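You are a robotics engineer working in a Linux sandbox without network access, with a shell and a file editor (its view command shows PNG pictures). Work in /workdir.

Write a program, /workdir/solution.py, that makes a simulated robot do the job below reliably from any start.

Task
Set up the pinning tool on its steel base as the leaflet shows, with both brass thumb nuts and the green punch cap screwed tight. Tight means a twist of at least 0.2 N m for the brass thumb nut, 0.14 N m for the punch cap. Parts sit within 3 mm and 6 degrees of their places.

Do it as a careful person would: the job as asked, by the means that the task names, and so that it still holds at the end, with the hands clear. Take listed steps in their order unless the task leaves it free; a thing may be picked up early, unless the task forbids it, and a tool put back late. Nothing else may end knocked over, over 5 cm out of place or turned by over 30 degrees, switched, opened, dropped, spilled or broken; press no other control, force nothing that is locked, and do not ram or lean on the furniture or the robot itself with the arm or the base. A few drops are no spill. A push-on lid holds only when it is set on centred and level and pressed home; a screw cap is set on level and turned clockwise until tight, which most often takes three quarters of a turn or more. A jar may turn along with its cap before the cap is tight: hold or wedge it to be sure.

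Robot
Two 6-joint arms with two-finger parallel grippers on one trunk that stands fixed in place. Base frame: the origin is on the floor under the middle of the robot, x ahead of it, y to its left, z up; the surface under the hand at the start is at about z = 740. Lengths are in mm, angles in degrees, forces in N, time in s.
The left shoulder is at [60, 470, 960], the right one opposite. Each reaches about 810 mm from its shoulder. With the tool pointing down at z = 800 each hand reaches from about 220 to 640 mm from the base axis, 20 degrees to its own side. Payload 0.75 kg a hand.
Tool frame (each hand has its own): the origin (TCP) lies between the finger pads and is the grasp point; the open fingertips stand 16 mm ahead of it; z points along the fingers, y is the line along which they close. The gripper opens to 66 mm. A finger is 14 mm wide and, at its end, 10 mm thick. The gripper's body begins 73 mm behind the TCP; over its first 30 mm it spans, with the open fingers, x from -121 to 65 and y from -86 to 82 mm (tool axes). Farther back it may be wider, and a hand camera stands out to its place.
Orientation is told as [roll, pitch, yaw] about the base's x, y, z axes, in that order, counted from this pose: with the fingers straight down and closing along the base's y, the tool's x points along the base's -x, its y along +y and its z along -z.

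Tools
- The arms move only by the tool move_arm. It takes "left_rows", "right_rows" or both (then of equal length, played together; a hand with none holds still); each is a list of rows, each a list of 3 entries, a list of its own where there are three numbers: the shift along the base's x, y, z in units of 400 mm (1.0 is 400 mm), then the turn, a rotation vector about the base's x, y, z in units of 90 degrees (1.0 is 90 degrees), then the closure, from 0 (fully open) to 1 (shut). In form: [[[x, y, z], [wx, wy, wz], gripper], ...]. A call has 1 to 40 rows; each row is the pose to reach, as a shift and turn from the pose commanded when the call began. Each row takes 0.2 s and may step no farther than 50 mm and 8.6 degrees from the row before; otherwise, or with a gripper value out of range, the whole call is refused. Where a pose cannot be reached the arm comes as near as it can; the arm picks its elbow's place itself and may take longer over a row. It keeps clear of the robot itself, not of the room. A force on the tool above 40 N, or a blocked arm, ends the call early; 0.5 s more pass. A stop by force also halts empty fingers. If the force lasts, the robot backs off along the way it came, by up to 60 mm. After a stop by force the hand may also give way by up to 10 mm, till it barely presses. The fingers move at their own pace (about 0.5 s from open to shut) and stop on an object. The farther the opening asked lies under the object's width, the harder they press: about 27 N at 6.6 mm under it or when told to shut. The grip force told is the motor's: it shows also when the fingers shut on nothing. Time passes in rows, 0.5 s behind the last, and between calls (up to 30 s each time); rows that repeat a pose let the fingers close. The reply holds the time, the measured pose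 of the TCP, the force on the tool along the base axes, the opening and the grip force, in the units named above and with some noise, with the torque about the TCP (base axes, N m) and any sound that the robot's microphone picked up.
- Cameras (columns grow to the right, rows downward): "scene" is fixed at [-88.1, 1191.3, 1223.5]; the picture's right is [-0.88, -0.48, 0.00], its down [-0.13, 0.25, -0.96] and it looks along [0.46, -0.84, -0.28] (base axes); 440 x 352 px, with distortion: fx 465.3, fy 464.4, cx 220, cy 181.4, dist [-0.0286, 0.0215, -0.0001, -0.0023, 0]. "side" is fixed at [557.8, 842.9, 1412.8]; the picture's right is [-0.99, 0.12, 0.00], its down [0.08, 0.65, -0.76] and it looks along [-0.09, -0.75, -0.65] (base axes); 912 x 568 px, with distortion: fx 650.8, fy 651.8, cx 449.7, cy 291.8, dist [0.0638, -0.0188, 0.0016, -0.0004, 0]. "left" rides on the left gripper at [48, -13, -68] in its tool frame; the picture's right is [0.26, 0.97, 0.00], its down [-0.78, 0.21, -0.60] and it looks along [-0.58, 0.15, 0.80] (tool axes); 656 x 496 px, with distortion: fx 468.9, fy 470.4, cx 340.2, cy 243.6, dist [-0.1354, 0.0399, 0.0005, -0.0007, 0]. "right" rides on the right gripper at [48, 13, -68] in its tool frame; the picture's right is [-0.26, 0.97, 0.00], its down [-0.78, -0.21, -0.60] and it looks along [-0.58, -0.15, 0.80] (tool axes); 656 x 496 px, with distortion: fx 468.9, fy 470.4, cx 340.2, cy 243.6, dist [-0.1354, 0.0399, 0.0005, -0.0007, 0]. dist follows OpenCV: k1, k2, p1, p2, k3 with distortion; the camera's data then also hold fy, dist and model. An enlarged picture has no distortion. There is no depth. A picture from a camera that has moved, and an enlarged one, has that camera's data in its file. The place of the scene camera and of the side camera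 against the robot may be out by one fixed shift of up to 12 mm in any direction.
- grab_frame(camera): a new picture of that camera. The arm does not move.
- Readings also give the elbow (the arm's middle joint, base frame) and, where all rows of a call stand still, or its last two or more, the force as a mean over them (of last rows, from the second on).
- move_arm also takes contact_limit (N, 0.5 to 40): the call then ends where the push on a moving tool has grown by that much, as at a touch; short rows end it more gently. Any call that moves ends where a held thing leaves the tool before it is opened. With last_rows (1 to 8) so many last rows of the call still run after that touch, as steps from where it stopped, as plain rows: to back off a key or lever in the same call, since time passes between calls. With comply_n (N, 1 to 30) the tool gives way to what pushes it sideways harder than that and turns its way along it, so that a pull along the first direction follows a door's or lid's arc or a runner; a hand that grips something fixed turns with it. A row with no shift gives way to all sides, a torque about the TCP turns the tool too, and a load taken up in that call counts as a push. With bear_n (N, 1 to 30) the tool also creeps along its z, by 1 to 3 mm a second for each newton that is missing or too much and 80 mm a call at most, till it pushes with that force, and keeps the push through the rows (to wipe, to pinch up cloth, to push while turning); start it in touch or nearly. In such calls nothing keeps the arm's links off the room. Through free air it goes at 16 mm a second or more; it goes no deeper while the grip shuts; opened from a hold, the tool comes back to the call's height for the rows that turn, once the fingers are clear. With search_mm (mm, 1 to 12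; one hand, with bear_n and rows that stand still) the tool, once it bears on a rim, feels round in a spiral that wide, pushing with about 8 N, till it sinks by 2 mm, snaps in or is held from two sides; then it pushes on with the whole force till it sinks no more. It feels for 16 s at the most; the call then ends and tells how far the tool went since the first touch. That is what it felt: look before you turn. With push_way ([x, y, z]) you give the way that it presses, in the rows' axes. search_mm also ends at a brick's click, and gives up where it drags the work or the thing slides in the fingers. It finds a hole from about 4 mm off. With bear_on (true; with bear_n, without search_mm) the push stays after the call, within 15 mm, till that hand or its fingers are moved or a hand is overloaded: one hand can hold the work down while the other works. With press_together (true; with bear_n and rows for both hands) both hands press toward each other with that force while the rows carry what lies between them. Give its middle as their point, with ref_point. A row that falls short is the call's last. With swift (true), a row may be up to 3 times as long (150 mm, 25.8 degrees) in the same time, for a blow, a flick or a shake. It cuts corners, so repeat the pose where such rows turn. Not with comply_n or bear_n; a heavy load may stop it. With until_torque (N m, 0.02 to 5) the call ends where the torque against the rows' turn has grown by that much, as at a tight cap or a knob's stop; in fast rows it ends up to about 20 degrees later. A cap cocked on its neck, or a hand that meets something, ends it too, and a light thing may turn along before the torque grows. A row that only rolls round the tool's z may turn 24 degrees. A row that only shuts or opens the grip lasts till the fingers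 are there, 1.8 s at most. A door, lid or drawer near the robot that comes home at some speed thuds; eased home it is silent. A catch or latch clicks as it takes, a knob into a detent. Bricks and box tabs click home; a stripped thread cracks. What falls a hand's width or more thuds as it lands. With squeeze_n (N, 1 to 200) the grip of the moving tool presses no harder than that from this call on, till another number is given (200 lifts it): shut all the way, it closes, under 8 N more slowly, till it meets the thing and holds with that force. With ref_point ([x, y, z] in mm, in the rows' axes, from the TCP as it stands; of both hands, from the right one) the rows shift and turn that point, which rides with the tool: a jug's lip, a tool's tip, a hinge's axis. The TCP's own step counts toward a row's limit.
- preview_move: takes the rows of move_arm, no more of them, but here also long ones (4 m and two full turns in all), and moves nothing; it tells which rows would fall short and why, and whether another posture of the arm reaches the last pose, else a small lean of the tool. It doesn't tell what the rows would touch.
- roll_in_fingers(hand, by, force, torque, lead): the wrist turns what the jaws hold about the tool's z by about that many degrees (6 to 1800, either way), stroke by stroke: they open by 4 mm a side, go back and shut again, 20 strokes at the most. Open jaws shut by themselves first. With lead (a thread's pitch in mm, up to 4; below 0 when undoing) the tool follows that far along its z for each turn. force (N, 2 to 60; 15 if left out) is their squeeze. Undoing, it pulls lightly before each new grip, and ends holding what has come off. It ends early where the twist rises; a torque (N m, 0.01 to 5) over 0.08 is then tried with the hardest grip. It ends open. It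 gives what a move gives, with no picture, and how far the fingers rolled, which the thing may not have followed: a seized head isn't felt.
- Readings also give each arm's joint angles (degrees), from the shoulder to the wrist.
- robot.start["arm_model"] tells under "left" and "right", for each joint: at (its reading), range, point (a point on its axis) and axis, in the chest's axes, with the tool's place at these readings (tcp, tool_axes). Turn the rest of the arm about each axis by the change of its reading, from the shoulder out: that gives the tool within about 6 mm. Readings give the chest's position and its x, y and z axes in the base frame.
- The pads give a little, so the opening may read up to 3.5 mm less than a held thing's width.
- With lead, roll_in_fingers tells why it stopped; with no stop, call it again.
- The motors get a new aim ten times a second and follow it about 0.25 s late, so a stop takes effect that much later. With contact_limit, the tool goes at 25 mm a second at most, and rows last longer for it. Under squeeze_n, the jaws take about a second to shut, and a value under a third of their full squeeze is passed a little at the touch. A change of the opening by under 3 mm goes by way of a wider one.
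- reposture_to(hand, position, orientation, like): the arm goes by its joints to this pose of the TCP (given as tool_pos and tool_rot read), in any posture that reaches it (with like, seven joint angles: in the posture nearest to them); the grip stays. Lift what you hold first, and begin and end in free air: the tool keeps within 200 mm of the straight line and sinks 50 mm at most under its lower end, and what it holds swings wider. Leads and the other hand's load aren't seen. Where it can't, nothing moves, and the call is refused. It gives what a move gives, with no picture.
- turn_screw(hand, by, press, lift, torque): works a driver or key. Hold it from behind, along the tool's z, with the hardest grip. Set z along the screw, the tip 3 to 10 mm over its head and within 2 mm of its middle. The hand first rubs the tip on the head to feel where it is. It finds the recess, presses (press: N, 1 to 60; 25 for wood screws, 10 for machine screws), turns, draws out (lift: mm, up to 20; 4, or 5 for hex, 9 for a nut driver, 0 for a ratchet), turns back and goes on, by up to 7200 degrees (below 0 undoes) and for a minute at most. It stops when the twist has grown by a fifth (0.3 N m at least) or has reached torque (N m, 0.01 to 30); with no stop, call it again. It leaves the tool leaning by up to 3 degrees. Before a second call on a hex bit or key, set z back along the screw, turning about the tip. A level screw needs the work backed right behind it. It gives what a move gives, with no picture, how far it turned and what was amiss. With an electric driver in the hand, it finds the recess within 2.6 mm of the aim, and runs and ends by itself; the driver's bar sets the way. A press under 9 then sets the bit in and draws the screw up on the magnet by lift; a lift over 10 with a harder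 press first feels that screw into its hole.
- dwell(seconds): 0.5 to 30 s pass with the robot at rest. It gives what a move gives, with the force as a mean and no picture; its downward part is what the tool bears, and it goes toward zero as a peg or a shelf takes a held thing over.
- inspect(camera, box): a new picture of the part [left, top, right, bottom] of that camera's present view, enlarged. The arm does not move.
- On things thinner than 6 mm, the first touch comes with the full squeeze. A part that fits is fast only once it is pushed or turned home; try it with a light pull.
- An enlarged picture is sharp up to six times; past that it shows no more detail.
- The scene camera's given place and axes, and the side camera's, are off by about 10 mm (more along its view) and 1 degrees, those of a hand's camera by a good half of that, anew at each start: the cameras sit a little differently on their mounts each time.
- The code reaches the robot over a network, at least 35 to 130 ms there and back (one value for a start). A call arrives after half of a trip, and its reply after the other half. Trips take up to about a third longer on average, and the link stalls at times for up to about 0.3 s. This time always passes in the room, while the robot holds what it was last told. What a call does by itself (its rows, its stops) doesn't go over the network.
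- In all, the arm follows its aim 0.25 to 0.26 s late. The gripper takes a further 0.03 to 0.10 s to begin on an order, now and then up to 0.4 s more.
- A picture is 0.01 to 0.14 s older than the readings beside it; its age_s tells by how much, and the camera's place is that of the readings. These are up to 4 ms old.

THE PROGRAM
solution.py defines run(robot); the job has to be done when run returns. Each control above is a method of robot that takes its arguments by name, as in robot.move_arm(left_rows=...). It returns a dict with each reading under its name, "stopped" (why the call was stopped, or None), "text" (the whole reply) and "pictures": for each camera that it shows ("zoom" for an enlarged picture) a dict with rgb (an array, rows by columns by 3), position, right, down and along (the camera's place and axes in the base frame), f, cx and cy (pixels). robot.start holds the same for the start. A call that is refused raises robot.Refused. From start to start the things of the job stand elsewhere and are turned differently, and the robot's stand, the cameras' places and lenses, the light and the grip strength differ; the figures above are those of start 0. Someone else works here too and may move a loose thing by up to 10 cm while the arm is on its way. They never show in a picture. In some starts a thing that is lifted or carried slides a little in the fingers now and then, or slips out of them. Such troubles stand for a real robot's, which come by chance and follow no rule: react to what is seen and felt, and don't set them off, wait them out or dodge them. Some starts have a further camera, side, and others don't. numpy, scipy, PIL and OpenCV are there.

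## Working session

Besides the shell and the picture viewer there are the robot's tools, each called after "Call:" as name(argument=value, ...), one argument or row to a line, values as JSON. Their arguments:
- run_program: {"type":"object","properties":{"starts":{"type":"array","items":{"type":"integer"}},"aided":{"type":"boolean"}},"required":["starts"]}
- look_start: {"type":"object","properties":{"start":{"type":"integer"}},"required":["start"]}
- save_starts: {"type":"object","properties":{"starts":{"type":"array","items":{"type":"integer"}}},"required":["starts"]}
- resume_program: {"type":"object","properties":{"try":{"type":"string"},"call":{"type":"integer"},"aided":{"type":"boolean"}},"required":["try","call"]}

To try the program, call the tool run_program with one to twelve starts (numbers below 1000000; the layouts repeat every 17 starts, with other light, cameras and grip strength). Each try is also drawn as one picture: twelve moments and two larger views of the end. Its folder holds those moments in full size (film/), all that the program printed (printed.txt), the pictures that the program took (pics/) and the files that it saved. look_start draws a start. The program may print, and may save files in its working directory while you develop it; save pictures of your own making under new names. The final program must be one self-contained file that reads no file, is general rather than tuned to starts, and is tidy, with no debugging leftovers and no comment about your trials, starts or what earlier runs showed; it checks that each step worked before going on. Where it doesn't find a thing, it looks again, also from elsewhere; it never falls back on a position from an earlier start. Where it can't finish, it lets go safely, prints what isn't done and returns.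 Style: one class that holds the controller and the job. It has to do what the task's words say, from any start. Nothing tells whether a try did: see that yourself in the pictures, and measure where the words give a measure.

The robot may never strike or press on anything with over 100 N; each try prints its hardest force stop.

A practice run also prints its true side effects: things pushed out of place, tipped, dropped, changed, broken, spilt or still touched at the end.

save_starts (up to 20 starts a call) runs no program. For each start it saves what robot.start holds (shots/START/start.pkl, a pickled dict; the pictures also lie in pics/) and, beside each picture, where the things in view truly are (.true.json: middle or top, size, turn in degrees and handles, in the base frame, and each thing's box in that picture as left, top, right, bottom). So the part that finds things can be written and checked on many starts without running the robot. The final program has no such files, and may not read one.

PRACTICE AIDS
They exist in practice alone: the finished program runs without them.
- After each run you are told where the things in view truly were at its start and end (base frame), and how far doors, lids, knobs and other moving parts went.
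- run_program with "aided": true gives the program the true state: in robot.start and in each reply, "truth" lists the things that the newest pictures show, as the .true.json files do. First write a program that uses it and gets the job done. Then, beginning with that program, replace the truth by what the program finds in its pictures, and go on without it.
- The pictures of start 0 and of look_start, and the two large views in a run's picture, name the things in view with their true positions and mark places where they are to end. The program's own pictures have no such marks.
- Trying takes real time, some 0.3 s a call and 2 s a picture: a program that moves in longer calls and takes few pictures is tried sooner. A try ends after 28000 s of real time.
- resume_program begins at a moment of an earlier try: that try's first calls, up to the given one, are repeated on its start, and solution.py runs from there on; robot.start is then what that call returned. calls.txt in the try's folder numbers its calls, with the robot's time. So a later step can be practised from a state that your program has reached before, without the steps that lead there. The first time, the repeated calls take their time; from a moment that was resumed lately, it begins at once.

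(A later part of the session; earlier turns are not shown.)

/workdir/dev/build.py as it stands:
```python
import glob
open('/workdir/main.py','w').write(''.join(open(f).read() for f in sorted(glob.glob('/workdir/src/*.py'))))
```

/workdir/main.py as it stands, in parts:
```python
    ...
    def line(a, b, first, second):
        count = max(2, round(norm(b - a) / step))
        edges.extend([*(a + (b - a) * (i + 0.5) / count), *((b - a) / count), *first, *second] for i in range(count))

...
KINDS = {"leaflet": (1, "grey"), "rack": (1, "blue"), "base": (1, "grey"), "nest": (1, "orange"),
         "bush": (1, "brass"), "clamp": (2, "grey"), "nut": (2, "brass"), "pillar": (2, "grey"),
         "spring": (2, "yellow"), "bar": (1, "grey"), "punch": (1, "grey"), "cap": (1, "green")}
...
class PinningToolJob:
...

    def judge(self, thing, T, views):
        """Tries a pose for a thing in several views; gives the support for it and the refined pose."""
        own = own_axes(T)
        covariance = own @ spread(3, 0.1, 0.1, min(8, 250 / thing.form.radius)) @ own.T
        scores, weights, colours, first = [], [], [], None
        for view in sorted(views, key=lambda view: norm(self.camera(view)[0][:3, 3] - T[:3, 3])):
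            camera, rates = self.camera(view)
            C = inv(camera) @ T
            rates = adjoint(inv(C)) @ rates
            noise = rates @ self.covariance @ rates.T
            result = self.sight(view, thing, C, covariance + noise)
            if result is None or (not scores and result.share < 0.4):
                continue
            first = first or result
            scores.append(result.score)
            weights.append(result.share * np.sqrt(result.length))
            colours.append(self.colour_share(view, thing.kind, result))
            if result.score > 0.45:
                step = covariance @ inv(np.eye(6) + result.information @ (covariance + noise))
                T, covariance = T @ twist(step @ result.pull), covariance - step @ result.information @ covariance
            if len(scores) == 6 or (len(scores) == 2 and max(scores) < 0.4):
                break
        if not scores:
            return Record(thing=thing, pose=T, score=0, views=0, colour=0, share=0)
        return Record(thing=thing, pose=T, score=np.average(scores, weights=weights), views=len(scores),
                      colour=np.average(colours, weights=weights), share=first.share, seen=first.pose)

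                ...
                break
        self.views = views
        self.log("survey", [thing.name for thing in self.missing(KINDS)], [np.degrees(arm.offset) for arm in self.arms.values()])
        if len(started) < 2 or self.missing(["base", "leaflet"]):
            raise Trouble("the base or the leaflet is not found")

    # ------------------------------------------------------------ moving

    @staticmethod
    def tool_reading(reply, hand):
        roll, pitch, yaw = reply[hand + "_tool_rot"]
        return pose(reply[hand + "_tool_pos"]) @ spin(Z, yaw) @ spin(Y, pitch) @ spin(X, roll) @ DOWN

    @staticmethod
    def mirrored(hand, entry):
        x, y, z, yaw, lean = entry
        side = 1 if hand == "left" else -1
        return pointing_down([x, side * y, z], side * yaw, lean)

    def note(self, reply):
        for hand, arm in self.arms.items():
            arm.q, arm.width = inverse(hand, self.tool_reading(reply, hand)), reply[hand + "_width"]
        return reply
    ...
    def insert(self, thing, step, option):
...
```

```bash
cd /workdir && python3 - <<'E'
s=open('src/e_find.py').read()
s=s.replace('''    def judge(''','''    @staticmethod
    def colour_share(view, kind, result):
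        pixels = result.line.pixels
        inner = np.vstack([pixels + (pixels.mean(0) - pixels) * depth for depth in (0.1, 0.25)]).round().astype(int)
        return view.colours[KINDS[kind][1]][inner[:, 1], inner[:, 0]].mean()

    def judge(''')
open('src/e_find.py','w').write(s)
E
python3 dev/build.py; python3 -m pyflakes main.py 2>&1 | head; cat runs/010_start9/log.txt | cut -c1-250 | head -20; cat > dev/attrs.py <<'E'
import re
s=open('/workdir/main.py').read()
defs=set(re.findall(r'def (\w+)',s))
print('undefined methods:',{m for m in re.findall(r'self\.(\w+)\(',s)}-defs)
print('unused:',[d for d in defs if len(re.findall(r'\b'+d+r'\b',s))==1])
import symtable,builtins,sys; sys.path.insert(0,'/workdir'); import main
def walk(t):
    for x in t.get_symbols():
        if x.is_global() and x.is_referenced() and not hasattr(main,x.get_name()) and not hasattr(builtins,x.get_name()): print('undefined',x.get_name(),t.get_name())
    for c in t.get_children(): walk(c)
walk(symtable.symtable(s,'m','exec'))
print('long lines',[i+1 for i,l in enumerate(s.split('\n')) if len(l)>120], len(s.split('\n')))
E
python3 dev/attrs.py
```

```text
python3.13: No module named pyflakes
2 parked [array([-0.32,  0.83,  0.04,  0.11,  0.25, -0.14]), array([ 0.35,  0.73,  0.15, -0.03, -0.06,  0.26])]
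2 travel left [330. 560. 970.] 0 0 195.00
3 TEXT ["left joints allow a turn about the tool's z of: [70.0, -270.0]"]
4 travel left [570. 580. 965.] 0 0 188.24
5 TEXT ["left joints allow a turn about the tool's z of: [70.0, -270.0]"]
6 travel left [480. 400. 970.] 0 0 181.83
7 TEXT ["left joints allow a turn about the tool's z of: [180.0, -170.0]"]
8 travel left [520. 280. 955.] 0 0 180.00
9 TEXT ["left joints allow a turn about the tool's z of: [40.0, -300.0]"]
10 travel left [420. 330. 960.] 0 0 178.71
11 TEXT ["left joints allow a turn about the tool's z of: [110.0, -230.0]"]
12 travel left [430. 160. 965.] 0 0 187.32
13 TEXT ["left joints allow a turn about the tool's z of: [190.0, -150.0]"]
14 travel left [350. 120. 960.] 0 0 185.00
15 TEXT ["left joints allow a turn about the tool's z of: [150.0, -200.0]"]
17 TEXT ["left joints allow a turn about the tool's z of: [150.0, -200.0]"]
18 mount 0.92
18 Traceback (most recent call last):   File "/workdir/dev/harness.py", line 47, in guarded     try: f()          ~^^   File "solution.py", line 7, in f     job.survey(); job.checkpoint('survey')     ~~~~~~~~~~^^   File "/workdir/main.py", line 916, 
18 CHECKPOINT end t 30.10 cpu 2.15
undefined methods: set()
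unused: ['__init__', 'do_step', 'start_arms', 'move_early']
undefined x top
undefined z top
undefined kind top
undefined form top
undefined yaw top
undefined support top
undefined xs top
undefined y top
undefined entry top
undefined drop top
long lines [529, 539, 722, 936, 1108, 1204, 1207, 1423, 1435] 1448
```

Call:
run_program(
  starts=[9],
  aided=true,
)

```text
start 9: the program ran to its end; ended at 275 s after 163 calls; force stops 0; side effects: none; picture: runs/011_start9/film.png
truly, at the start (base frame, mm): tool base middle [450.0, 126.0, 768.0], turned -86.0 degrees; nest block middle [398.0, -57.0, 746.0], turned 90.0 degrees; anvil bush middle [347.0, 191.0, 752.0], turned 128.0 degrees; strap clamp middle [384.0, -242.0, 744.0], turned 8.0 degrees; guide pillar middle [576.0, 368.0, 788.0], turned -90.0 degrees; die spring middle [461.0, 295.0, 760.0], turned -178.0 degrees; strap clamp middle [362.0, 40.0, 744.0], turned -88.0 degrees; guide pillar middle [576.0, 252.0, 788.0], turned -90.0 degrees; die spring middle [417.0, 279.0, 760.0], turned 107.0 degrees; top bar middle [550.0, -72.0, 752.0], turned -179.0 degrees; punch middle [533.0, 428.0, 746.0], turned -92.0 degrees; brass thumb nut middle [561.0, 127.0, 747.0], turned -102.0 degrees; brass thumb nut middle [422.0, 339.0, 747.0], turned -85.0 degrees; punch cap middle [325.0, -28.0, 757.0], turned 126.0 degrees; yellow plug middle [355.0, -309.0, 746.0], turned 0.0 degrees; blue plug middle [390.0, -321.0, 746.0], turned 0.0 degrees
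truly, at the end (base frame, mm): tool base middle [450.0, 126.0, 768.0], turned -86.0 degrees; nest block middle [448.0, 126.0, 766.0], turned -86.0 degrees; anvil bush middle [465.0, 127.0, 772.0], turned 131.0 degrees; strap clamp middle [433.0, 68.0, 776.0], turned -86.0 degrees; guide pillar middle [576.0, 368.0, 788.0], turned -90.0 degrees; die spring middle [461.0, 295.0, 760.0], turned -178.0 degrees; strap clamp middle [425.0, 180.0, 776.0], turned -86.0 degrees; guide pillar middle [576.0, 252.0, 788.0], turned -90.0 degrees; die spring middle [417.0, 279.0, 760.0], turned 107.0 degrees; top bar middle [550.0, -72.0, 752.0], turned -179.0 degrees; punch middle [533.0, 428.0, 746.0], turned -92.0 degrees; brass thumb nut middle [561.0, 127.0, 747.0], turned -102.0 degrees; brass thumb nut middle [375.0, 368.0, 747.0], turned -94.0 degrees; punch cap middle [325.0, -28.0, 757.0], turned 126.0 degrees; leaflet middle [745.0, 100.0, 873.0], turned -90.0 degrees; yellow plug middle [355.0, -309.0, 746.0], turned 0.0 degrees
Traceback (most recent call last):
  File "/workdir/dev/harness.py", line 47, in guarded
    try: f()
         ~^^
  File "solution.py", line 9, in f
    job.do_step(step); job.truth([step.kind,'base']); job.checkpoint(i)
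    ~~~~~~~~~~~^^^^^^
  File "/workdir/main.py", line 1436, in do_step
    self.fetch(thing, option)
    ~~~~~~~~~~^^^^^^^^^^^^^^^
  File "/workdir/main.py", line 1292, in fetch
    raise Trouble(f"the {thing.name} is not where it was")
main.Trouble: the nut 2 is not where it was
```

```bash
cd /workdir && cut -c1-260 runs/011_start9/log.txt | grep -v " travel " | head -190
```

```text
2 parked [array([-0.43,  0.83,  0.08,  0.11,  0.21, -0.25]), array([ 0.39,  0.6 ,  0.23, -0.13, -0.03,  0.21])]
3 TEXT ["left joints allow a turn about the tool's z of: [70.0, -270.0]"]
5 TEXT ["left joints allow a turn about the tool's z of: [70.0, -270.0]"]
7 TEXT ["left joints allow a turn about the tool's z of: [180.0, -170.0]"]
9 TEXT ["left joints allow a turn about the tool's z of: [40.0, -300.0]"]
11 TEXT ["left joints allow a turn about the tool's z of: [110.0, -230.0]"]
13 TEXT ["left joints allow a turn about the tool's z of: [190.0, -150.0]"]
15 TEXT ["left joints allow a turn about the tool's z of: [150.0, -200.0]"]
17 TEXT ["left joints allow a turn about the tool's z of: [150.0, -200.0]"]
18 mount 0.93
19 TEXT ["left joints allow a turn about the tool's z of: [150.0, -190.0]"]
20 TEXT ["right joints allow a turn about the tool's z of: [270.0, -70.0]"]
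22 TEXT ["right joints allow a turn about the tool's z of: [270.0, -70.0]"]
24 TEXT ["right joints allow a turn about the tool's z of: [170.0, -180.0]"]
26 TEXT ["right joints allow a turn about the tool's z of: [300.0, -40.0]"]
28 TEXT ["right joints allow a turn about the tool's z of: [230.0, -110.0]"]
30 TEXT ["right joints allow a turn about the tool's z of: [150.0, -190.0]"]
32 TEXT ["right joints allow a turn about the tool's z of: [200.0, -150.0]"]
34 TEXT ["right joints allow a turn about the tool's z of: [200.0, -150.0]"]
35 mount 0.94
35 find rack [576.65 311.37] 0.88 0.98 6
35 find base [451.52 126.43] 0.81 1.00 6
35 find spring [462.06 296.87] 0.95 1.00 5
35 find spring [418.06 280.23] 0.95 0.92 5
35 find clamp [ 385.33 -240.9 ] 0.87 0.93 5
35 find bush [348.76 192.81] 0.82 0.90 5
35 find clamp [363.48  40.87] 0.82 0.96 6
35 find punch [556.1  429.71] 0.77 0.96 2
35 find nut [562.73 128.44] 0.73 0.95 6
35 find cap [326.39 -26.93] 0.70 0.94 6
35 find nut [422.87 340.43] 0.68 0.68 5
35 survey [] [array([-0.52,  0.08, -0.11,  2.1 , -0.53, -1.02]), array([ 0.81,  0.69, -1.56, -1.75,  0.71,  0.39])]
35 CHECKPOINT survey t 61.70 cpu 27.03
35 plan nest left 9.15 False [-53.64  62.56  45.65 -12.9   59.75  41.44]
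36 TEXT ["right joints allow a turn about the tool's z of: [190.0, -150.0]"]
37 TEXT ["left joints allow a turn about the tool's z of: [130.0, -210.0]"]
38 look {'nest': (0.91), 'clamp 1': (0.66), 'cap': (0.17)}
39 TEXT ["left joints allow a turn about the tool's z of: [130.0, -210.0]"]
40 TEXT ["left joints allow a turn about the tool's z of: [130.0, -210.0]"]
40 steer 1 0.97
41 look {'nest': (0.9), 'clamp 1': (0.62)}
42 TEXT ["left joints allow a turn about the tool's z of: [130.0, -210.0]"]
43 TEXT ["left joints allow a turn about the tool's z of: [130.0, -210.0]"]
44 TEXT ["left joints allow a turn about the tool's z of: [130.0, -210.0]"]
45 TEXT ["left joints allow a turn about the tool's z of: [130.0, -210.0]"]
46 TEXT ["left joints allow a turn about the tool's z of: [130.0, -210.0]"]
46 steer 4 1.70
47 TEXT ["left joints allow a turn about the tool's z of: [130.0, -210.0]"]
47 gripped nest 57.20 58
48 TEXT ["left joints allow a turn about the tool's z of: [130.0, -210.0]"]
49 TEXT ["left joints allow a turn about the tool's z of: [270.0, -70.0]"]
50 TEXT ["left joints allow a turn about the tool's z of: [310.0, -30.0]"]
51 look {'nest': (0.91), 'punch': (0.65), 'spring 1': (0.86), 'spring 2': (0.87), 'nut 2': (0.01)}
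52 TEXT ["left joints allow a turn about the tool's z of: [310.0, -30.0]"]
53 TEXT ["left joints allow a turn about the tool's z of: [310.0, -30.0]"]
53 steer 1 1.77
54 TEXT ["left joints allow a turn about the tool's z of: [310.0, -30.0]"]
54 steer 0 1.56
55 look {'nest': (0.91), 'base': (0.84), 'spring 1': (0.81), 'spring 2': (0.85), 'nut 2': (0.01)}
55   align 0 [ 1.85 -1.75] -1.53
56 TEXT ["left joints allow a turn about the tool's z of: [310.0, -30.0]"]
56   align 1 [-1.29  0.18] -2.90
57 TEXT ["left joints allow a turn about the tool's z of: [310.0, -30.0]"]
57   align 2 [-0.33 -0.89] -4.71
58 TEXT ["left joints allow a turn about the tool's z of: [310.0, -30.0]"]
58   align 3 [ 0.17 -0.79] -5.01
59 TEXT ["left joints allow a turn about the tool's z of: [310.0, -30.0]"]
59   align 4 [ 0.17 -0.69] -5.01
59 seat [450.25 127.69 760.24] part [450.08 128.37 768.93]
60 TEXT ["left joints allow a turn about the tool's z of: [310.0, -30.0]"]
60   lower 0 2.11 [451.01 127.13] [2.8, -2.0, 0.5]
61 TEXT ["left joints allow a turn about the tool's z of: [310.0, -30.0]"]
61   lower 0 1.70 [451.07 126.93] [-0.6, 0.1, 0.7]
62 TEXT ["left joints allow a turn about the tool's z of: [310.0, -30.0]"]
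62   lower 3 -1.39 [450.85 127.33] [5.3, -5.9, 0.0]
63 TEXT ["left joints allow a turn about the tool's z of: [310.0, -30.0]"]
63   lower 0 3.01 [451.11 127.24] [1.7, 0.0, 0.4]
64 TEXT ["left joints allow a turn about the tool's z of: [310.0, -30.0]"]
64   lower 0 2.81 [451.17 127.08] [-2.7, 3.5, 0.7]
65 TEXT ["left joints allow a turn about the tool's z of: [310.0, -30.0]"]
65   lower 3 2.71 [451.28 127.08] [-1.3, 2.1, 5.5]
66 TEXT ["left joints allow a turn about the tool's z of: [310.0, -30.0]"]
66   lower 6 2.62 [451.28 127.11] [-3.6, 5.2, 8.3]
67 TEXT ["left joints allow a turn about the tool's z of: [310.0, -30.0]"]
67   lower 9 2.31 [451.18 126.98] [2.1, -3.0, 14.9]
67 seated nest 2.31 [ 0.77 -2.13 19.31]
68 TEXT ["left joints allow a turn about the tool's z of: [310.0, -30.0]"]
69 TEXT ["left joints allow a turn about the tool's z of: [310.0, -30.0]"]
70 TEXT ["left joints allow a turn about the tool's z of: [310.0, -30.0]"]
71 look {'base': (0.87), 'nest': (0.92), 'punch': (0.74), 'spring 1': (0.84), 'spring 2': (0.84), 'nut 2': (0.01)}
71 placed nest True [-0.08 -2.97 19.6   0.2  -0.19 -0.55]
71 TRUTH [('base', [450.0, 126.0, 768.0], -86.0, 0, [740.0, 796.0]), ('nest', [447.0, 126.0, 766.0], -87.0, 0, [760.0, 772.0])]
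71 CHECKPOINT 0 t 140.70 cpu 33.01
71 plan bush left 4.64 False [-43.47  24.66 118.64  -1.12  25.31  -1.66]
72 TEXT ["left joints allow a turn about the tool's z of: [170.0, -170.0]"]
73 look {'base': (0.85), 'nest': (0.84), 'spring 2': (0.86), 'nut 1': (0.73), 'bush': (0.89)}
74 TEXT ["left joints allow a turn about the tool's z of: [170.0, -170.0]"]
74 steer 0 1.12
75 look {'base': (0.81), 'nest': (0.85), 'bush': (0.9)}
76 TEXT ["left joints allow a turn about the tool's z of: [170.0, -170.0]"]
77 TEXT ["left joints allow a turn about the tool's z of: [170.0, -170.0]"]
78 TEXT ["left joints allow a turn about the tool's z of: [170.0, -170.0]"]
79 TEXT ["left joints allow a turn about the tool's z of: [170.0, -170.0]"]
79 steer 3 0.69
80 TEXT ["left joints allow a turn about the tool's z of: [170.0, -170.0]"]
80 gripped bush 14.60 16
81 TEXT ["left joints allow a turn about the tool's z of: [170.0, -170.0]"]
82 TEXT ["left joints allow a turn about the tool's z of: [170.0, -170.0]"]
83 look {'bush': (0.87), 'base': (0.84), 'nest': (0.88)}
84 TEXT ["left joints allow a turn about the tool's z of: [170.0, -170.0]"]
84 steer 0 0.78
85 TEXT ["left joints allow a turn about the tool's z of: [170.0, -170.0]"]
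85 steer 0 1.01
86 look {'bush': (0.86), 'base': (0.83), 'nest': (0.88)}
86   align 0 [ 0.05 -0.16] -1.09
86 seat [467.18 128.8  759.98] part [467.14 128.96 774.89]
87 TEXT ["left joints allow a turn about the tool's z of: [170.0, -170.0]"]
87   lower 0 4.22 [467.   129.22] [-0.1, -0.4, 0.5]
88 TEXT ["left joints allow a turn about the tool's z of: [170.0, -170.0]"]
88   lower 0 0.43 [467.84 129.18] [-2.4, 1.7, 1.1]
89 TEXT ["left joints allow a turn about the tool's z of: [170.0, -170.0]"]
89   lower 0 2.44 [468.71 128.74] [-2.9, 2.5, 11.0]
90 TEXT ["left joints allow a turn about the tool's z of: [170.0, -170.0]"]
90   lower 0 2.63 [468.54 128.76] [-5.6, 3.2, 5.5]
91 TEXT ["left joints allow a turn about the tool's z of: [170.0, -170.0]"]
91   lower 3 2.62 [468.6  128.63] [-4.6, 4.0, 7.9]
92 TEXT ["left joints allow a turn about the tool's z of: [170.0, -170.0]"]
92   lower 6 2.52 [468.6  128.63] [-3.9, 2.6, 12.0]
93 TEXT ["left joints allow a turn about the tool's z of: [170.0, -170.0]"]
93   lower 9 2.02 [468.53 128.47] [-2.4, 2.6, 13.6]
93 seated bush 2.02 [ 0.42 18.32 -0.98]
94 TEXT ["left joints allow a turn about the tool's z of: [170.0, -170.0]"]
95 TEXT ["left joints allow a turn about the tool's z of: [170.0, -170.0]"]
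96 TEXT ["left joints allow a turn about the tool's z of: [170.0, -170.0]"]
97 look {'base': (0.85), 'nest': (0.79), 'bush': (0.89)}
97 placed bush True [ 0.24 17.36  0.16  0.14  0.21 89.45]
97 TRUTH [('base', [450.0, 126.0, 768.0], -86.0, 0, [740.0, 796.0]), ('bush', [465.0, 127.0, 772.0], 131.0, 0, [760.0, 784.0])]
97 CHECKPOINT 1 t 178.40 cpu 37.08
97 plan clamp 2 left 2.01 False [-53.34  47.7   74.58  -4.87  55.02  36.82]
98 TEXT ["left joints allow a turn about the tool's z of: [130.0, -210.0]"]
99 look {'base': (0.72), 'clamp 1': (0.88), 'clamp 2': (0.74)}
100 TEXT ["left joints allow a turn about the tool's z of: [130.0, -210.0]"]
100 steer 0 0.85
101 look {'base': (0.65), 'clamp 2': (0.86)}
102 TEXT ["left joints allow a turn about the tool's z of: [130.0, -210.0]"]
103 TEXT ["left joints allow a turn about the tool's z of: [130.0, -210.0]"]
104 TEXT ["left joints allow a turn about the tool's z of: [130.0, -210.0]"]
105 TEXT ["left joints allow a turn about the tool's z of: [130.0, -210.0]"]
106 TEXT ["left joints allow a turn about the tool's z of: [130.0, -210.0]"]
106 steer 4 2.03
107 TEXT ["left joints allow a turn about the tool's z of: [130.0, -210.0]"]
107 gripped clamp 2 19.40 20
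108 TEXT ["left joints allow a turn about the tool's z of: [140.0, -210.0]"]
109 TEXT ["left joints allow a turn about the tool's z of: [120.0, -220.0]"]
110 look {'clamp 2': (0.85), 'base': (0.91), 'nut 1': (0.69)}
111 TEXT ["left joints allow a turn about the tool's z of: [120.0, -220.0]"]
111 steer 0 1.69
112 TEXT ["left joints allow a turn about the tool's z of: [120.0, -220.0]"]
112 steer 0 0.83
113 look {'clamp 2': (0.89), 'base': (0.87)}
113   align 0 [1.2 0.7] -0.11
114 TEXT ["left joints allow a turn about the tool's z of: [120.0, -220.0]"]
114   align 1 [ 0.5  -0.78] -0.43
115 TEXT ["left joints allow a turn about the tool's z of: [120.0, -220.0]"]
115   align 2 [ 0.28 -0.67] -0.52
116 TEXT ["left joints allow a turn about the tool's z of: [120.0, -220.0]"]
116   align 3 [ 0.38 -0.67] -0.62
117 TEXT ["left joints allow a turn about the tool's z of: [120.0, -220.0]"]
117   align 4 [ 0.37 -0.57] -0.62
117 seat [427.09 182.44 772.15] part [426.72 183.01 799.53]
118 TEXT ["left joints allow a turn about the tool's z of: [120.0, -220.0]"]
118   lower 0 5.38 [428.24 182.2 ] [-0.6, -0.1, 1.2]
119 TEXT ["left joints allow a turn about the tool's z of: [120.0, -220.0]"]
119   lower 0 0.39 [428.44 181.94] [0.8, 0.4, 0.6]
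120 TEXT ["left joints allow a turn about the tool's z of: [120.0, -220.0]"]
120   lower 0 8.03 [429.34 182.34] [0.6, 0.4, 0.8]
121 TEXT ["left joints allow a turn about the tool's z of: [120.0, -220.0]"]
121   lower 0 3.39 [429.69 181.59] [-1.9, 3.9, 6.8]
122 TEXT ["left joints allow a turn about the tool's z of: [120.0, -220.0]"]
122   lower 0 3.29 [429.69 181.59] [-2.6, 3.8, 9.1]
123 TEXT ["left joints allow a turn about the tool's z of: [120.0, -220.0]"]
123   lower 3 3.19 [429.81 181.55] [-2.7, 4.6, 15.3]
124 TEXT ["left joints allow a turn about the tool's z of: [120.0, -220.0]"]
124   lower 6 3.19 [429.91 181.55] [-2.9, 3.5, 17.1]
125 TEXT ["left joints allow a turn about the tool's z of: [120.0, -220.0]"]
125   lower 9 3.09 [429.91 181.55] [-1.9, 3.3, 19.2]
125 seated clamp 2 3.09 [-54.9  -19.26  32.09]
126 TEXT ["left joints allow a turn about the tool's z of: [120.0, -220.0]"]
127 TEXT ["left joints allow a turn about the tool's z of: [120.0, -220.0]"]
128 TEXT ["left joints allow a turn about the tool's z of: [120.0, -220.0]"]
```

```bash
cd /workdir; wc -l src/*.py; cat src/a_head.py src/b_shapes.py
```

```text
  140 src/a_head.py
  163 src/b_shapes.py
  199 src/c_pictures.py
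  252 src/d_job.py
  184 src/e_find.py
  196 src/f_move.py
  119 src/g_plan.py
  194 src/h_work.py
 1447 total
"""Sets up the pinning tool on its base, guided by the two hand cameras.

Known shapes are fitted to the edges in the pictures. One Kalman filter holds the pose of
every thing together with the errors of the joints and of the camera mounts. Each part is
picked up, measured in the fingers, brought over its place, felt in and checked.
Lengths are in mm; angles are in radians unless a name or a comment says degrees.
"""
from types import SimpleNamespace as Record

import cv2
import numpy as np

DEG = np.pi / 180
HANDS = ("left", "right")
X, Y, Z = np.eye(3)

# ---------------------------------------------------------------- rigid motions


def rot(vector):
    return cv2.Rodrigues(np.array(vector, float))[0]


def unrot(matrix):
    return cv2.Rodrigues(np.ascontiguousarray(matrix))[0].ravel()


def pose(position=(0, 0, 0), turn=(0, 0, 0)):
    T = np.eye(4)
    T[:3, :3], T[:3, 3] = rot(turn), position
    return T


def spin(axis, degrees):
    return pose(turn=axis * degrees * DEG)


def twist(six):
    return pose(six[:3], six[3:])


def untwist(T):
    return np.r_[T[:3, 3], unrot(T[:3, :3])]


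def inv(T):
    return np.linalg.inv(T)


def apply(T, points):
    return points @ np.swapaxes(T[..., :3, :3], -1, -2) + T[..., None, :3, 3]


def adjoint(T):
    R = T[:3, :3]
    return np.block([[R, np.cross(T[:3, 3], R.T).T], [np.zeros((3, 3)), R]])


def spread(shift, rise, tilt, turn):
    """Covariance of a pose: sideways, along z, tilt and turn about z (degrees)."""
    return np.diag(np.square([shift, shift, rise, tilt * DEG, tilt * DEG, turn * DEG]))


def own_axes(T):
    """Turns a twist told along the world's axes into one along the pose's own."""
    return np.kron(np.eye(2), T[:3, :3].T)


def raised(T, height):
    return pose(height * Z) @ T


def norm(vectors):
    return np.linalg.norm(vectors, axis=-1)


# ---------------------------------------------------------------- the arms

SHOULDER = {"left": np.array([60.0, 470.0, 960.0]), "right": np.array([60.0, -470.0, 960.0])}
UPPER_ARM, FOREARM, WRIST = np.array([59.55, 0, 300]), 300.0, 199.74
JOINT_AXES = (Z, Y, Y, Z, Y, Z)
JOINT_LOW = np.radians([-110, -60, 29, -100, 12, -170])
JOINT_HIGH = np.radians([110, 68.5, 165, 100, 121, 170])
JOINT_STOP = np.radians([174, 69.9, 177, 174, 125.5, 174.5])
SLACK = np.radians([0.25, 0.65, 0.42, 0.1, 0.06, 0.22])
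STIFFNESS = np.array([250, 250, 227, 57, 57, 57]) * 1000.0
WANDER = 0.08 * DEG
OPEN = 66.0
DOWN = np.diag([-1.0, 1, -1, 1])


def chain(hand, q):
    """The tool's pose, and a point on and the direction of each joint's axis."""
    T, points, axes = pose(SHOULDER[hand]), [], []
    for angle, axis, link in zip(q, JOINT_AXES, (0 * Z, 0 * Z, UPPER_ARM, FOREARM * Z, 0 * Z, 0 * Z)):
        T = T @ pose(link, axis * angle)
        points.append(T[:3, 3])
        axes.append(T[:3, :3] @ axis)
    return T @ pose(WRIST * Z), np.array(points), np.array(axes)


def forward(hand, q):
    return chain(hand, q)[0]


def inverse(hand, T):
    """Joint angles for one tool pose or a stack of them; out of reach gives a straight arm."""
    R = T[..., :3, :3]
    wrist = T[..., :3, 3] - WRIST * R[..., 2] - SHOULDER[hand]
    upper, kink = norm(UPPER_ARM), np.arctan2(UPPER_ARM[0], UPPER_ARM[2])
    waist = np.arctan2(wrist[..., 1], wrist[..., 0])
    bend = np.arccos(np.clip((norm(wrist) ** 2 - upper**2 - FOREARM**2) / (2 * upper * FOREARM), -1, 1))
    lean = np.arctan2(norm(wrist[..., :2]), wrist[..., 2])
    lean = lean - np.arctan2(FOREARM * np.sin(bend), upper + FOREARM * np.cos(bend))
    cw, sw, cp, sp = np.cos(waist), np.sin(waist), np.cos(lean + bend), np.sin(lean + bend)
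    axes = np.array([[cw * cp, sw * cp, -sp], [-sw, cw, 0 * cw], [cw * sp, sw * sp, cp]])
    M = np.moveaxis(axes, (0, 1), (-2, -1)) @ R
    return np.stack([waist, lean - kink, bend + kink, np.arctan2(M[..., 1, 2], M[..., 0, 2]),
                     np.arccos(np.clip(M[..., 2, 2], -1, 1)), np.arctan2(M[..., 2, 1], -M[..., 2, 0])], -1)


def within_limits(q, beyond=0):
    return ((q > JOINT_LOW - beyond) & (q < JOINT_HIGH + beyond)).all(-1)


def hand_balls(hand, opening):
    """The hand as balls (x, y, z, radius) in the tool's frame; the first twelve are the fingertips."""
    finger = ((10, 2.5, 5, 5), (4, 4, 5, 5), (-3, 6, 6, 6), (-13, 8, 10, 8), (-25, 11, 13, 10), (-40, 13, 17, 14),
              (-60, 13, 17, 16))
    return np.array([(a * x, b * (opening / 2 + y), z, r) for z, x, y, r in finger for a in (-1, 1) for b in (-1, 1)]
                    + [(x, y, -89, 18) for x in (-24, 17) for y in range(-70, 71, 28)]
                    + [(51, -13 if hand == "left" else 13, -85, 19), (-60, 0, -118, 30), (-95, 0, -118, 30)]
                    + [(0, 0, z, 40) for z in (-130, -165, -200)], float)


def pointing_down(position, yaw, lean=0):
    """Tool pose with the camera on the side opposite to the direction yaw (degrees)."""
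    return pose(position) @ spin(Z, yaw) @ spin(Y, -lean) @ DOWN


# ---------------------------------------------------------------- shapes


def shape(boxes=(), turned=(), holes=(), lines=(), step=1.5):
    """Edges and solids of a thing.

    boxes: (x, y, length, width, bottom, top); turned: (x, y, [(radius, z), ...]) from the
    bottom up; holes: (x, y, radius, z, 1 on top or -1 below); lines: polylines facing up.
    An edge point is (place, its stretch of the edge, the normals of its two faces).
    """
    edges, flanks, solids = [], [], []

    def line(a, b, first, second):
        count = max(2, round(norm(b - a) / step))
        edges.extend([*(a + (b - a) * (i + 0.5) / count), *((b - a) / count), *first, *second] for i in range(count))

    def circle(x, y, radius, z, first, second):
        count = max(16, round(2 * np.pi * radius / step))
        for angle in np.arange(count) * 2 * np.pi / count:
            out = np.array([np.cos(angle), np.sin(angle), 0])
            edges.append([*([x, y, z] + radius * out), *(np.cross(Z, out) * 2 * np.pi * radius / count),
                          *(first[0] * out + first[1] * Z), *(second[0] * out + second[1] * Z)])

    for x, y, length, width, bottom, top in boxes:
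        middle, half = np.array([x, y, (bottom + top) / 2]), np.array([length, width, top - bottom]) / 2
        solids.append([0, *middle, *half])
        for along, u, v in ((X, Y, Z), (Y, Z, X), (Z, X, Y)):
            for a, b in ((u, v), (u, -v), (-u, v), (-u, -v)):
                line(middle + half * (a + b - along), middle + half * (a + b + along), a, b)
    for x, y, profile in turned:
        points = np.array([(0, profile[0][1]), *profile, (0, profile[-1][1])], float)
        runs = np.diff(points, axis=0)
        normals = np.c_[runs[:, 1], -runs[:, 0]] / norm(runs)[:, None]
        for i in range(1, len(runs)):
            circle(x, y, *points[i], normals[i - 1], normals[i])
            if runs[i, 1] > 0:
                radius, count = min(points[i:i + 2, 0]), max(1, round(runs[i, 1] / step))
                solids.append([1, x, y, points[i:i + 2, 1].mean(), radius, radius, runs[i, 1] / 2])
                flanks.extend([x, y, *(points[i] + runs[i] * (k + 0.5) / count), *(runs[i] / count)]
                              for k in range(count))
    for x, y, radius, z, up in holes:
        circle(x, y, radius, z, (0, up), (0, up))
    for polyline in lines:
        for a, b in zip(polyline, polyline[1:]):
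            line(np.array(a, float), np.array(b, float), Z, Z)
    edges, solids = np.array(edges), np.array(solids)
    low, high = edges[:, :3].min(0), edges[:, :3].max(0)
    return Record(edges=edges, flanks=np.reshape(flanks, (-1, 6)), solids=solids, round=not boxes,
                  middle=(low + high) / 2, size=high - low, radius=norm(edges[:, :3] - (low + high) / 2).max())


def both_sides(x, *rest):
    return [(-x, *rest), (x, *rest)]


def through(holes, thickness):
    return [(*hole, z, up) for hole in holes for z, up in ((0, -1), (thickness, 1))]


SHAPES = {
    "base": shape([(0, 0, 176, 92, 0, 20), *both_sides(75, -22, 14, 24, 20, 32)],
                  both_sides(56, -22, [(3.9, 20), (3.9, 54.3), (2.9, 56)])
                  + both_sides(22, -18, [(4, 20), (4, 27.7), (2.2, 29.7)]),
                  both_sides(68, 22, 7.2, 20, 1), step=3),
    "rack": shape([(0, 0, 180, 48, 0, 6), (0, 0, 156, 32, 6, 26)], holes=[(0, 0, 4.5, 26, 1)], step=3),
    "leaflet": shape([(0, 163, 420, 326, -110, 0)], step=50),
    "nest": shape([(0, 0, 84, 58, 0, 12)], holes=through([*both_sides(22, -15, 5.2), (0, 17, 9.2)], 12), step=2),
    "bush": shape(turned=[(0, 0, [(7, 0), (8, 1), (8, 23), (7, 24)])], holes=through([(0, 0, 3)], 24)),
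    "clamp": shape([(0, 0, 44, 20, 0, 9)], holes=through([(0, 0, 5.4)], 9)),
    "nut": shape(turned=[(0, 0, [(8, 0), (8, 4), (13.8, 4), (13.8, 14), (13, 15)])],
                 holes=through([(0, 0, 4.45)], 15)),
    "pillar": shape(turned=[(0, 0, [(4.5, 0), (6, 1.5), (6, 83.5), (4.5, 85)])]),
    "spring": shape(turned=[(0, 0, [(10.9, 0), (10.9, 40)])], holes=through([(0, 0, 6.75)], 40)),
    "bar": shape([(0, 0, 164, 44, 0, 14)], [(0, -8, [(10, 14), (10, 24)])],
                 through(both_sides(68, 0, 7), 14) + [(0, -8, 5.3, 24, 1)],
                 [[(23, 0.7, 14), (42.7, 0.7, 14), (34, -17.4, 14), (23, 0.7, 14)]], step=2.5),
    "punch": shape(turned=[(0, 0, [(2, 0), (2, 4.9), (3.9, 7.8), (3.9, 34), (7.4, 34), (7.4, 44)])]),
    "cap": shape(turned=[(0, 0, [(15.8, 0), (15.8, 22), (14, 24), (7.4, 24), (7.4, 34), (6.2, 35)])]),
}


def finger_corners(width, side):
    """The four corners at a finger's tip and the four 38 mm behind them, in the tool's frame."""
    sections = ((16.1, 8.3, -1.85, -0.07, 1.52), (-22, 15.2, -16.3, 4.08, 19.53))
    return np.array([[(x, side * (width / 2 + y), z)
                      for x, y in ((front, inner), (front, outer), (back, outer), (back, inner))]
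                     for z, front, back, inner, outer in sections])


def finger_outline(width, hand):
    """The fingers' outline as their own camera sees it, in the form of a shape."""
    rows = []
    for side in (-1, 1):
        tip, root = finger_corners(width, side)
        lines = [(tip[1], root[1], 20), (tip[0], tip[1], 2)]
        if width > 45 or (side > 0) == (hand == "left"):
            lines += [(tip[3], root[3], 20), (tip[0], tip[3], 6)]
        rows += [[*(a + (b - a) * (i + 0.5) / count), *((b - a) / count), *X, *X]
                 for a, b, count in lines for i in range(count)]
    return Record(edges=np.array(rows), flanks=np.zeros((0, 6)), solids=np.zeros((0, 7)), middle=0 * Z)


def behind_fingers(width, eye, points, margin=0.8):
    """Which of the points (tool frame) the fingers hide from the eye."""
    covered = np.zeros(len(points), bool)
    for side in (-1, 1):
        wedge = finger_corners(width, side)
        root = np.array([[(x, side * (width / 2 + y), z) for x, y in ((r, 3), (r, 60), (-r, 60), (-r, 3))]
                         for z, r in ((-23, 17), (-50, 33))])
        for tip, base in (wedge, root):
            normals = np.vstack([np.cross(base - tip, np.roll(base, 1, 0) - base), Z])
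            anchors = np.vstack([tip, tip[0]])
            normals *= np.sign(((anchors - base.mean(0)) * normals).sum(1))[:, None] / norm(normals)[:, None]
            gap, rate = ((anchors - eye) * normals).sum(1) + margin, (points - eye) @ normals.T + 1e-9
            enter = np.where(rate < 0, gap / rate, 0).max(1)
            covered |= enter < np.minimum(np.where(rate > 0, gap / rate, 1).min(1), 1)
    return covered


def hidden(solids, eye, points, margin=-0.25):
    """Which of the points the boxes and upright cylinders hide from the eye."""
    ray = (points - eye)[:, None] + 1e-9
    start, half, is_round = eye - solids[:, 1:4], solids[:, 4:] + margin, solids[:, 0] > 0
    a, b = (-half - start) / ray, (half - start) / ray
    near, far = np.minimum(a, b), np.maximum(a, b)
    square, cross = (ray[..., :2] ** 2).sum(-1), (ray[..., :2] * start[:, :2]).sum(-1)
    root = np.sqrt(np.maximum(cross**2 - square * ((start[:, :2] ** 2).sum(1) - half[:, 0] ** 2), 0))
    enter = np.maximum(near[..., 2], np.where(is_round, (-cross - root) / square, near[..., :2].max(-1)))
    leave = np.minimum(far[..., 2], np.where(is_round, (root - cross) / square, far[..., :2].min(-1)))
    return ((enter < leave) & (leave > 0) & (enter < 1)).any(1)


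def distance(solids, points):
    """Signed distance from each point to the nearest of the solids."""
    offset = np.abs(points[..., None, :] - solids[:, 1:4])
    radial = np.stack([norm(offset[..., :2]), 0 * offset[..., 2], offset[..., 2]], -1)
    beyond = np.where(solids[:, :1] > 0, radial, offset) - solids[:, 4:]
    return (norm(np.maximum(beyond, 0)) + np.minimum(beyond.max(-1), 0)).min(-1)


def part_balls(form):
    """A part as balls (x, y, z, radius): its edges, thinned out."""
    points = np.vstack([form.edges[:, :3], form.flanks[:, [0, 1, 3]]])
    points = points[np.unique(np.round(points / 12), axis=0, return_index=True)[1]]
    return np.c_[points, np.full(len(points), 3.0)]


def outline(form, eye):
    """Points of the edges and of the silhouette seen from the eye, and their stretches."""
    edges = form.edges
    sight = (eye - edges[:, :3]) / norm(eye - edges[:, :3])[:, None]
    edges = edges[((sight * edges[:, 6:9]).sum(1) > 0.03) | ((sight * edges[:, 9:]).sum(1) > 0.03), :6]
    x, y, radius, z, widen, rise = form.flanks.T
    cosine = (radius + widen / rise * (eye[2] - z)) / (np.hypot(eye[0] - x, eye[1] - y) + 1e-9)
    for side in (-1, 1):
        angle = np.arctan2(eye[1] - y, eye[0] - x) + side * np.arccos(np.clip(cosine, -1, 1))
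        c, s = np.cos(angle), np.sin(angle)
        flank = np.c_[x + radius * c, y + radius * s, z, widen * c, widen * s, rise]
        edges = np.vstack([edges, flank[np.abs(cosine) < 0.95]])
    edges = edges[~hidden(form.solids, eye, edges[:, :3])]
    return edges[:, :3], edges[:, 3:]
```

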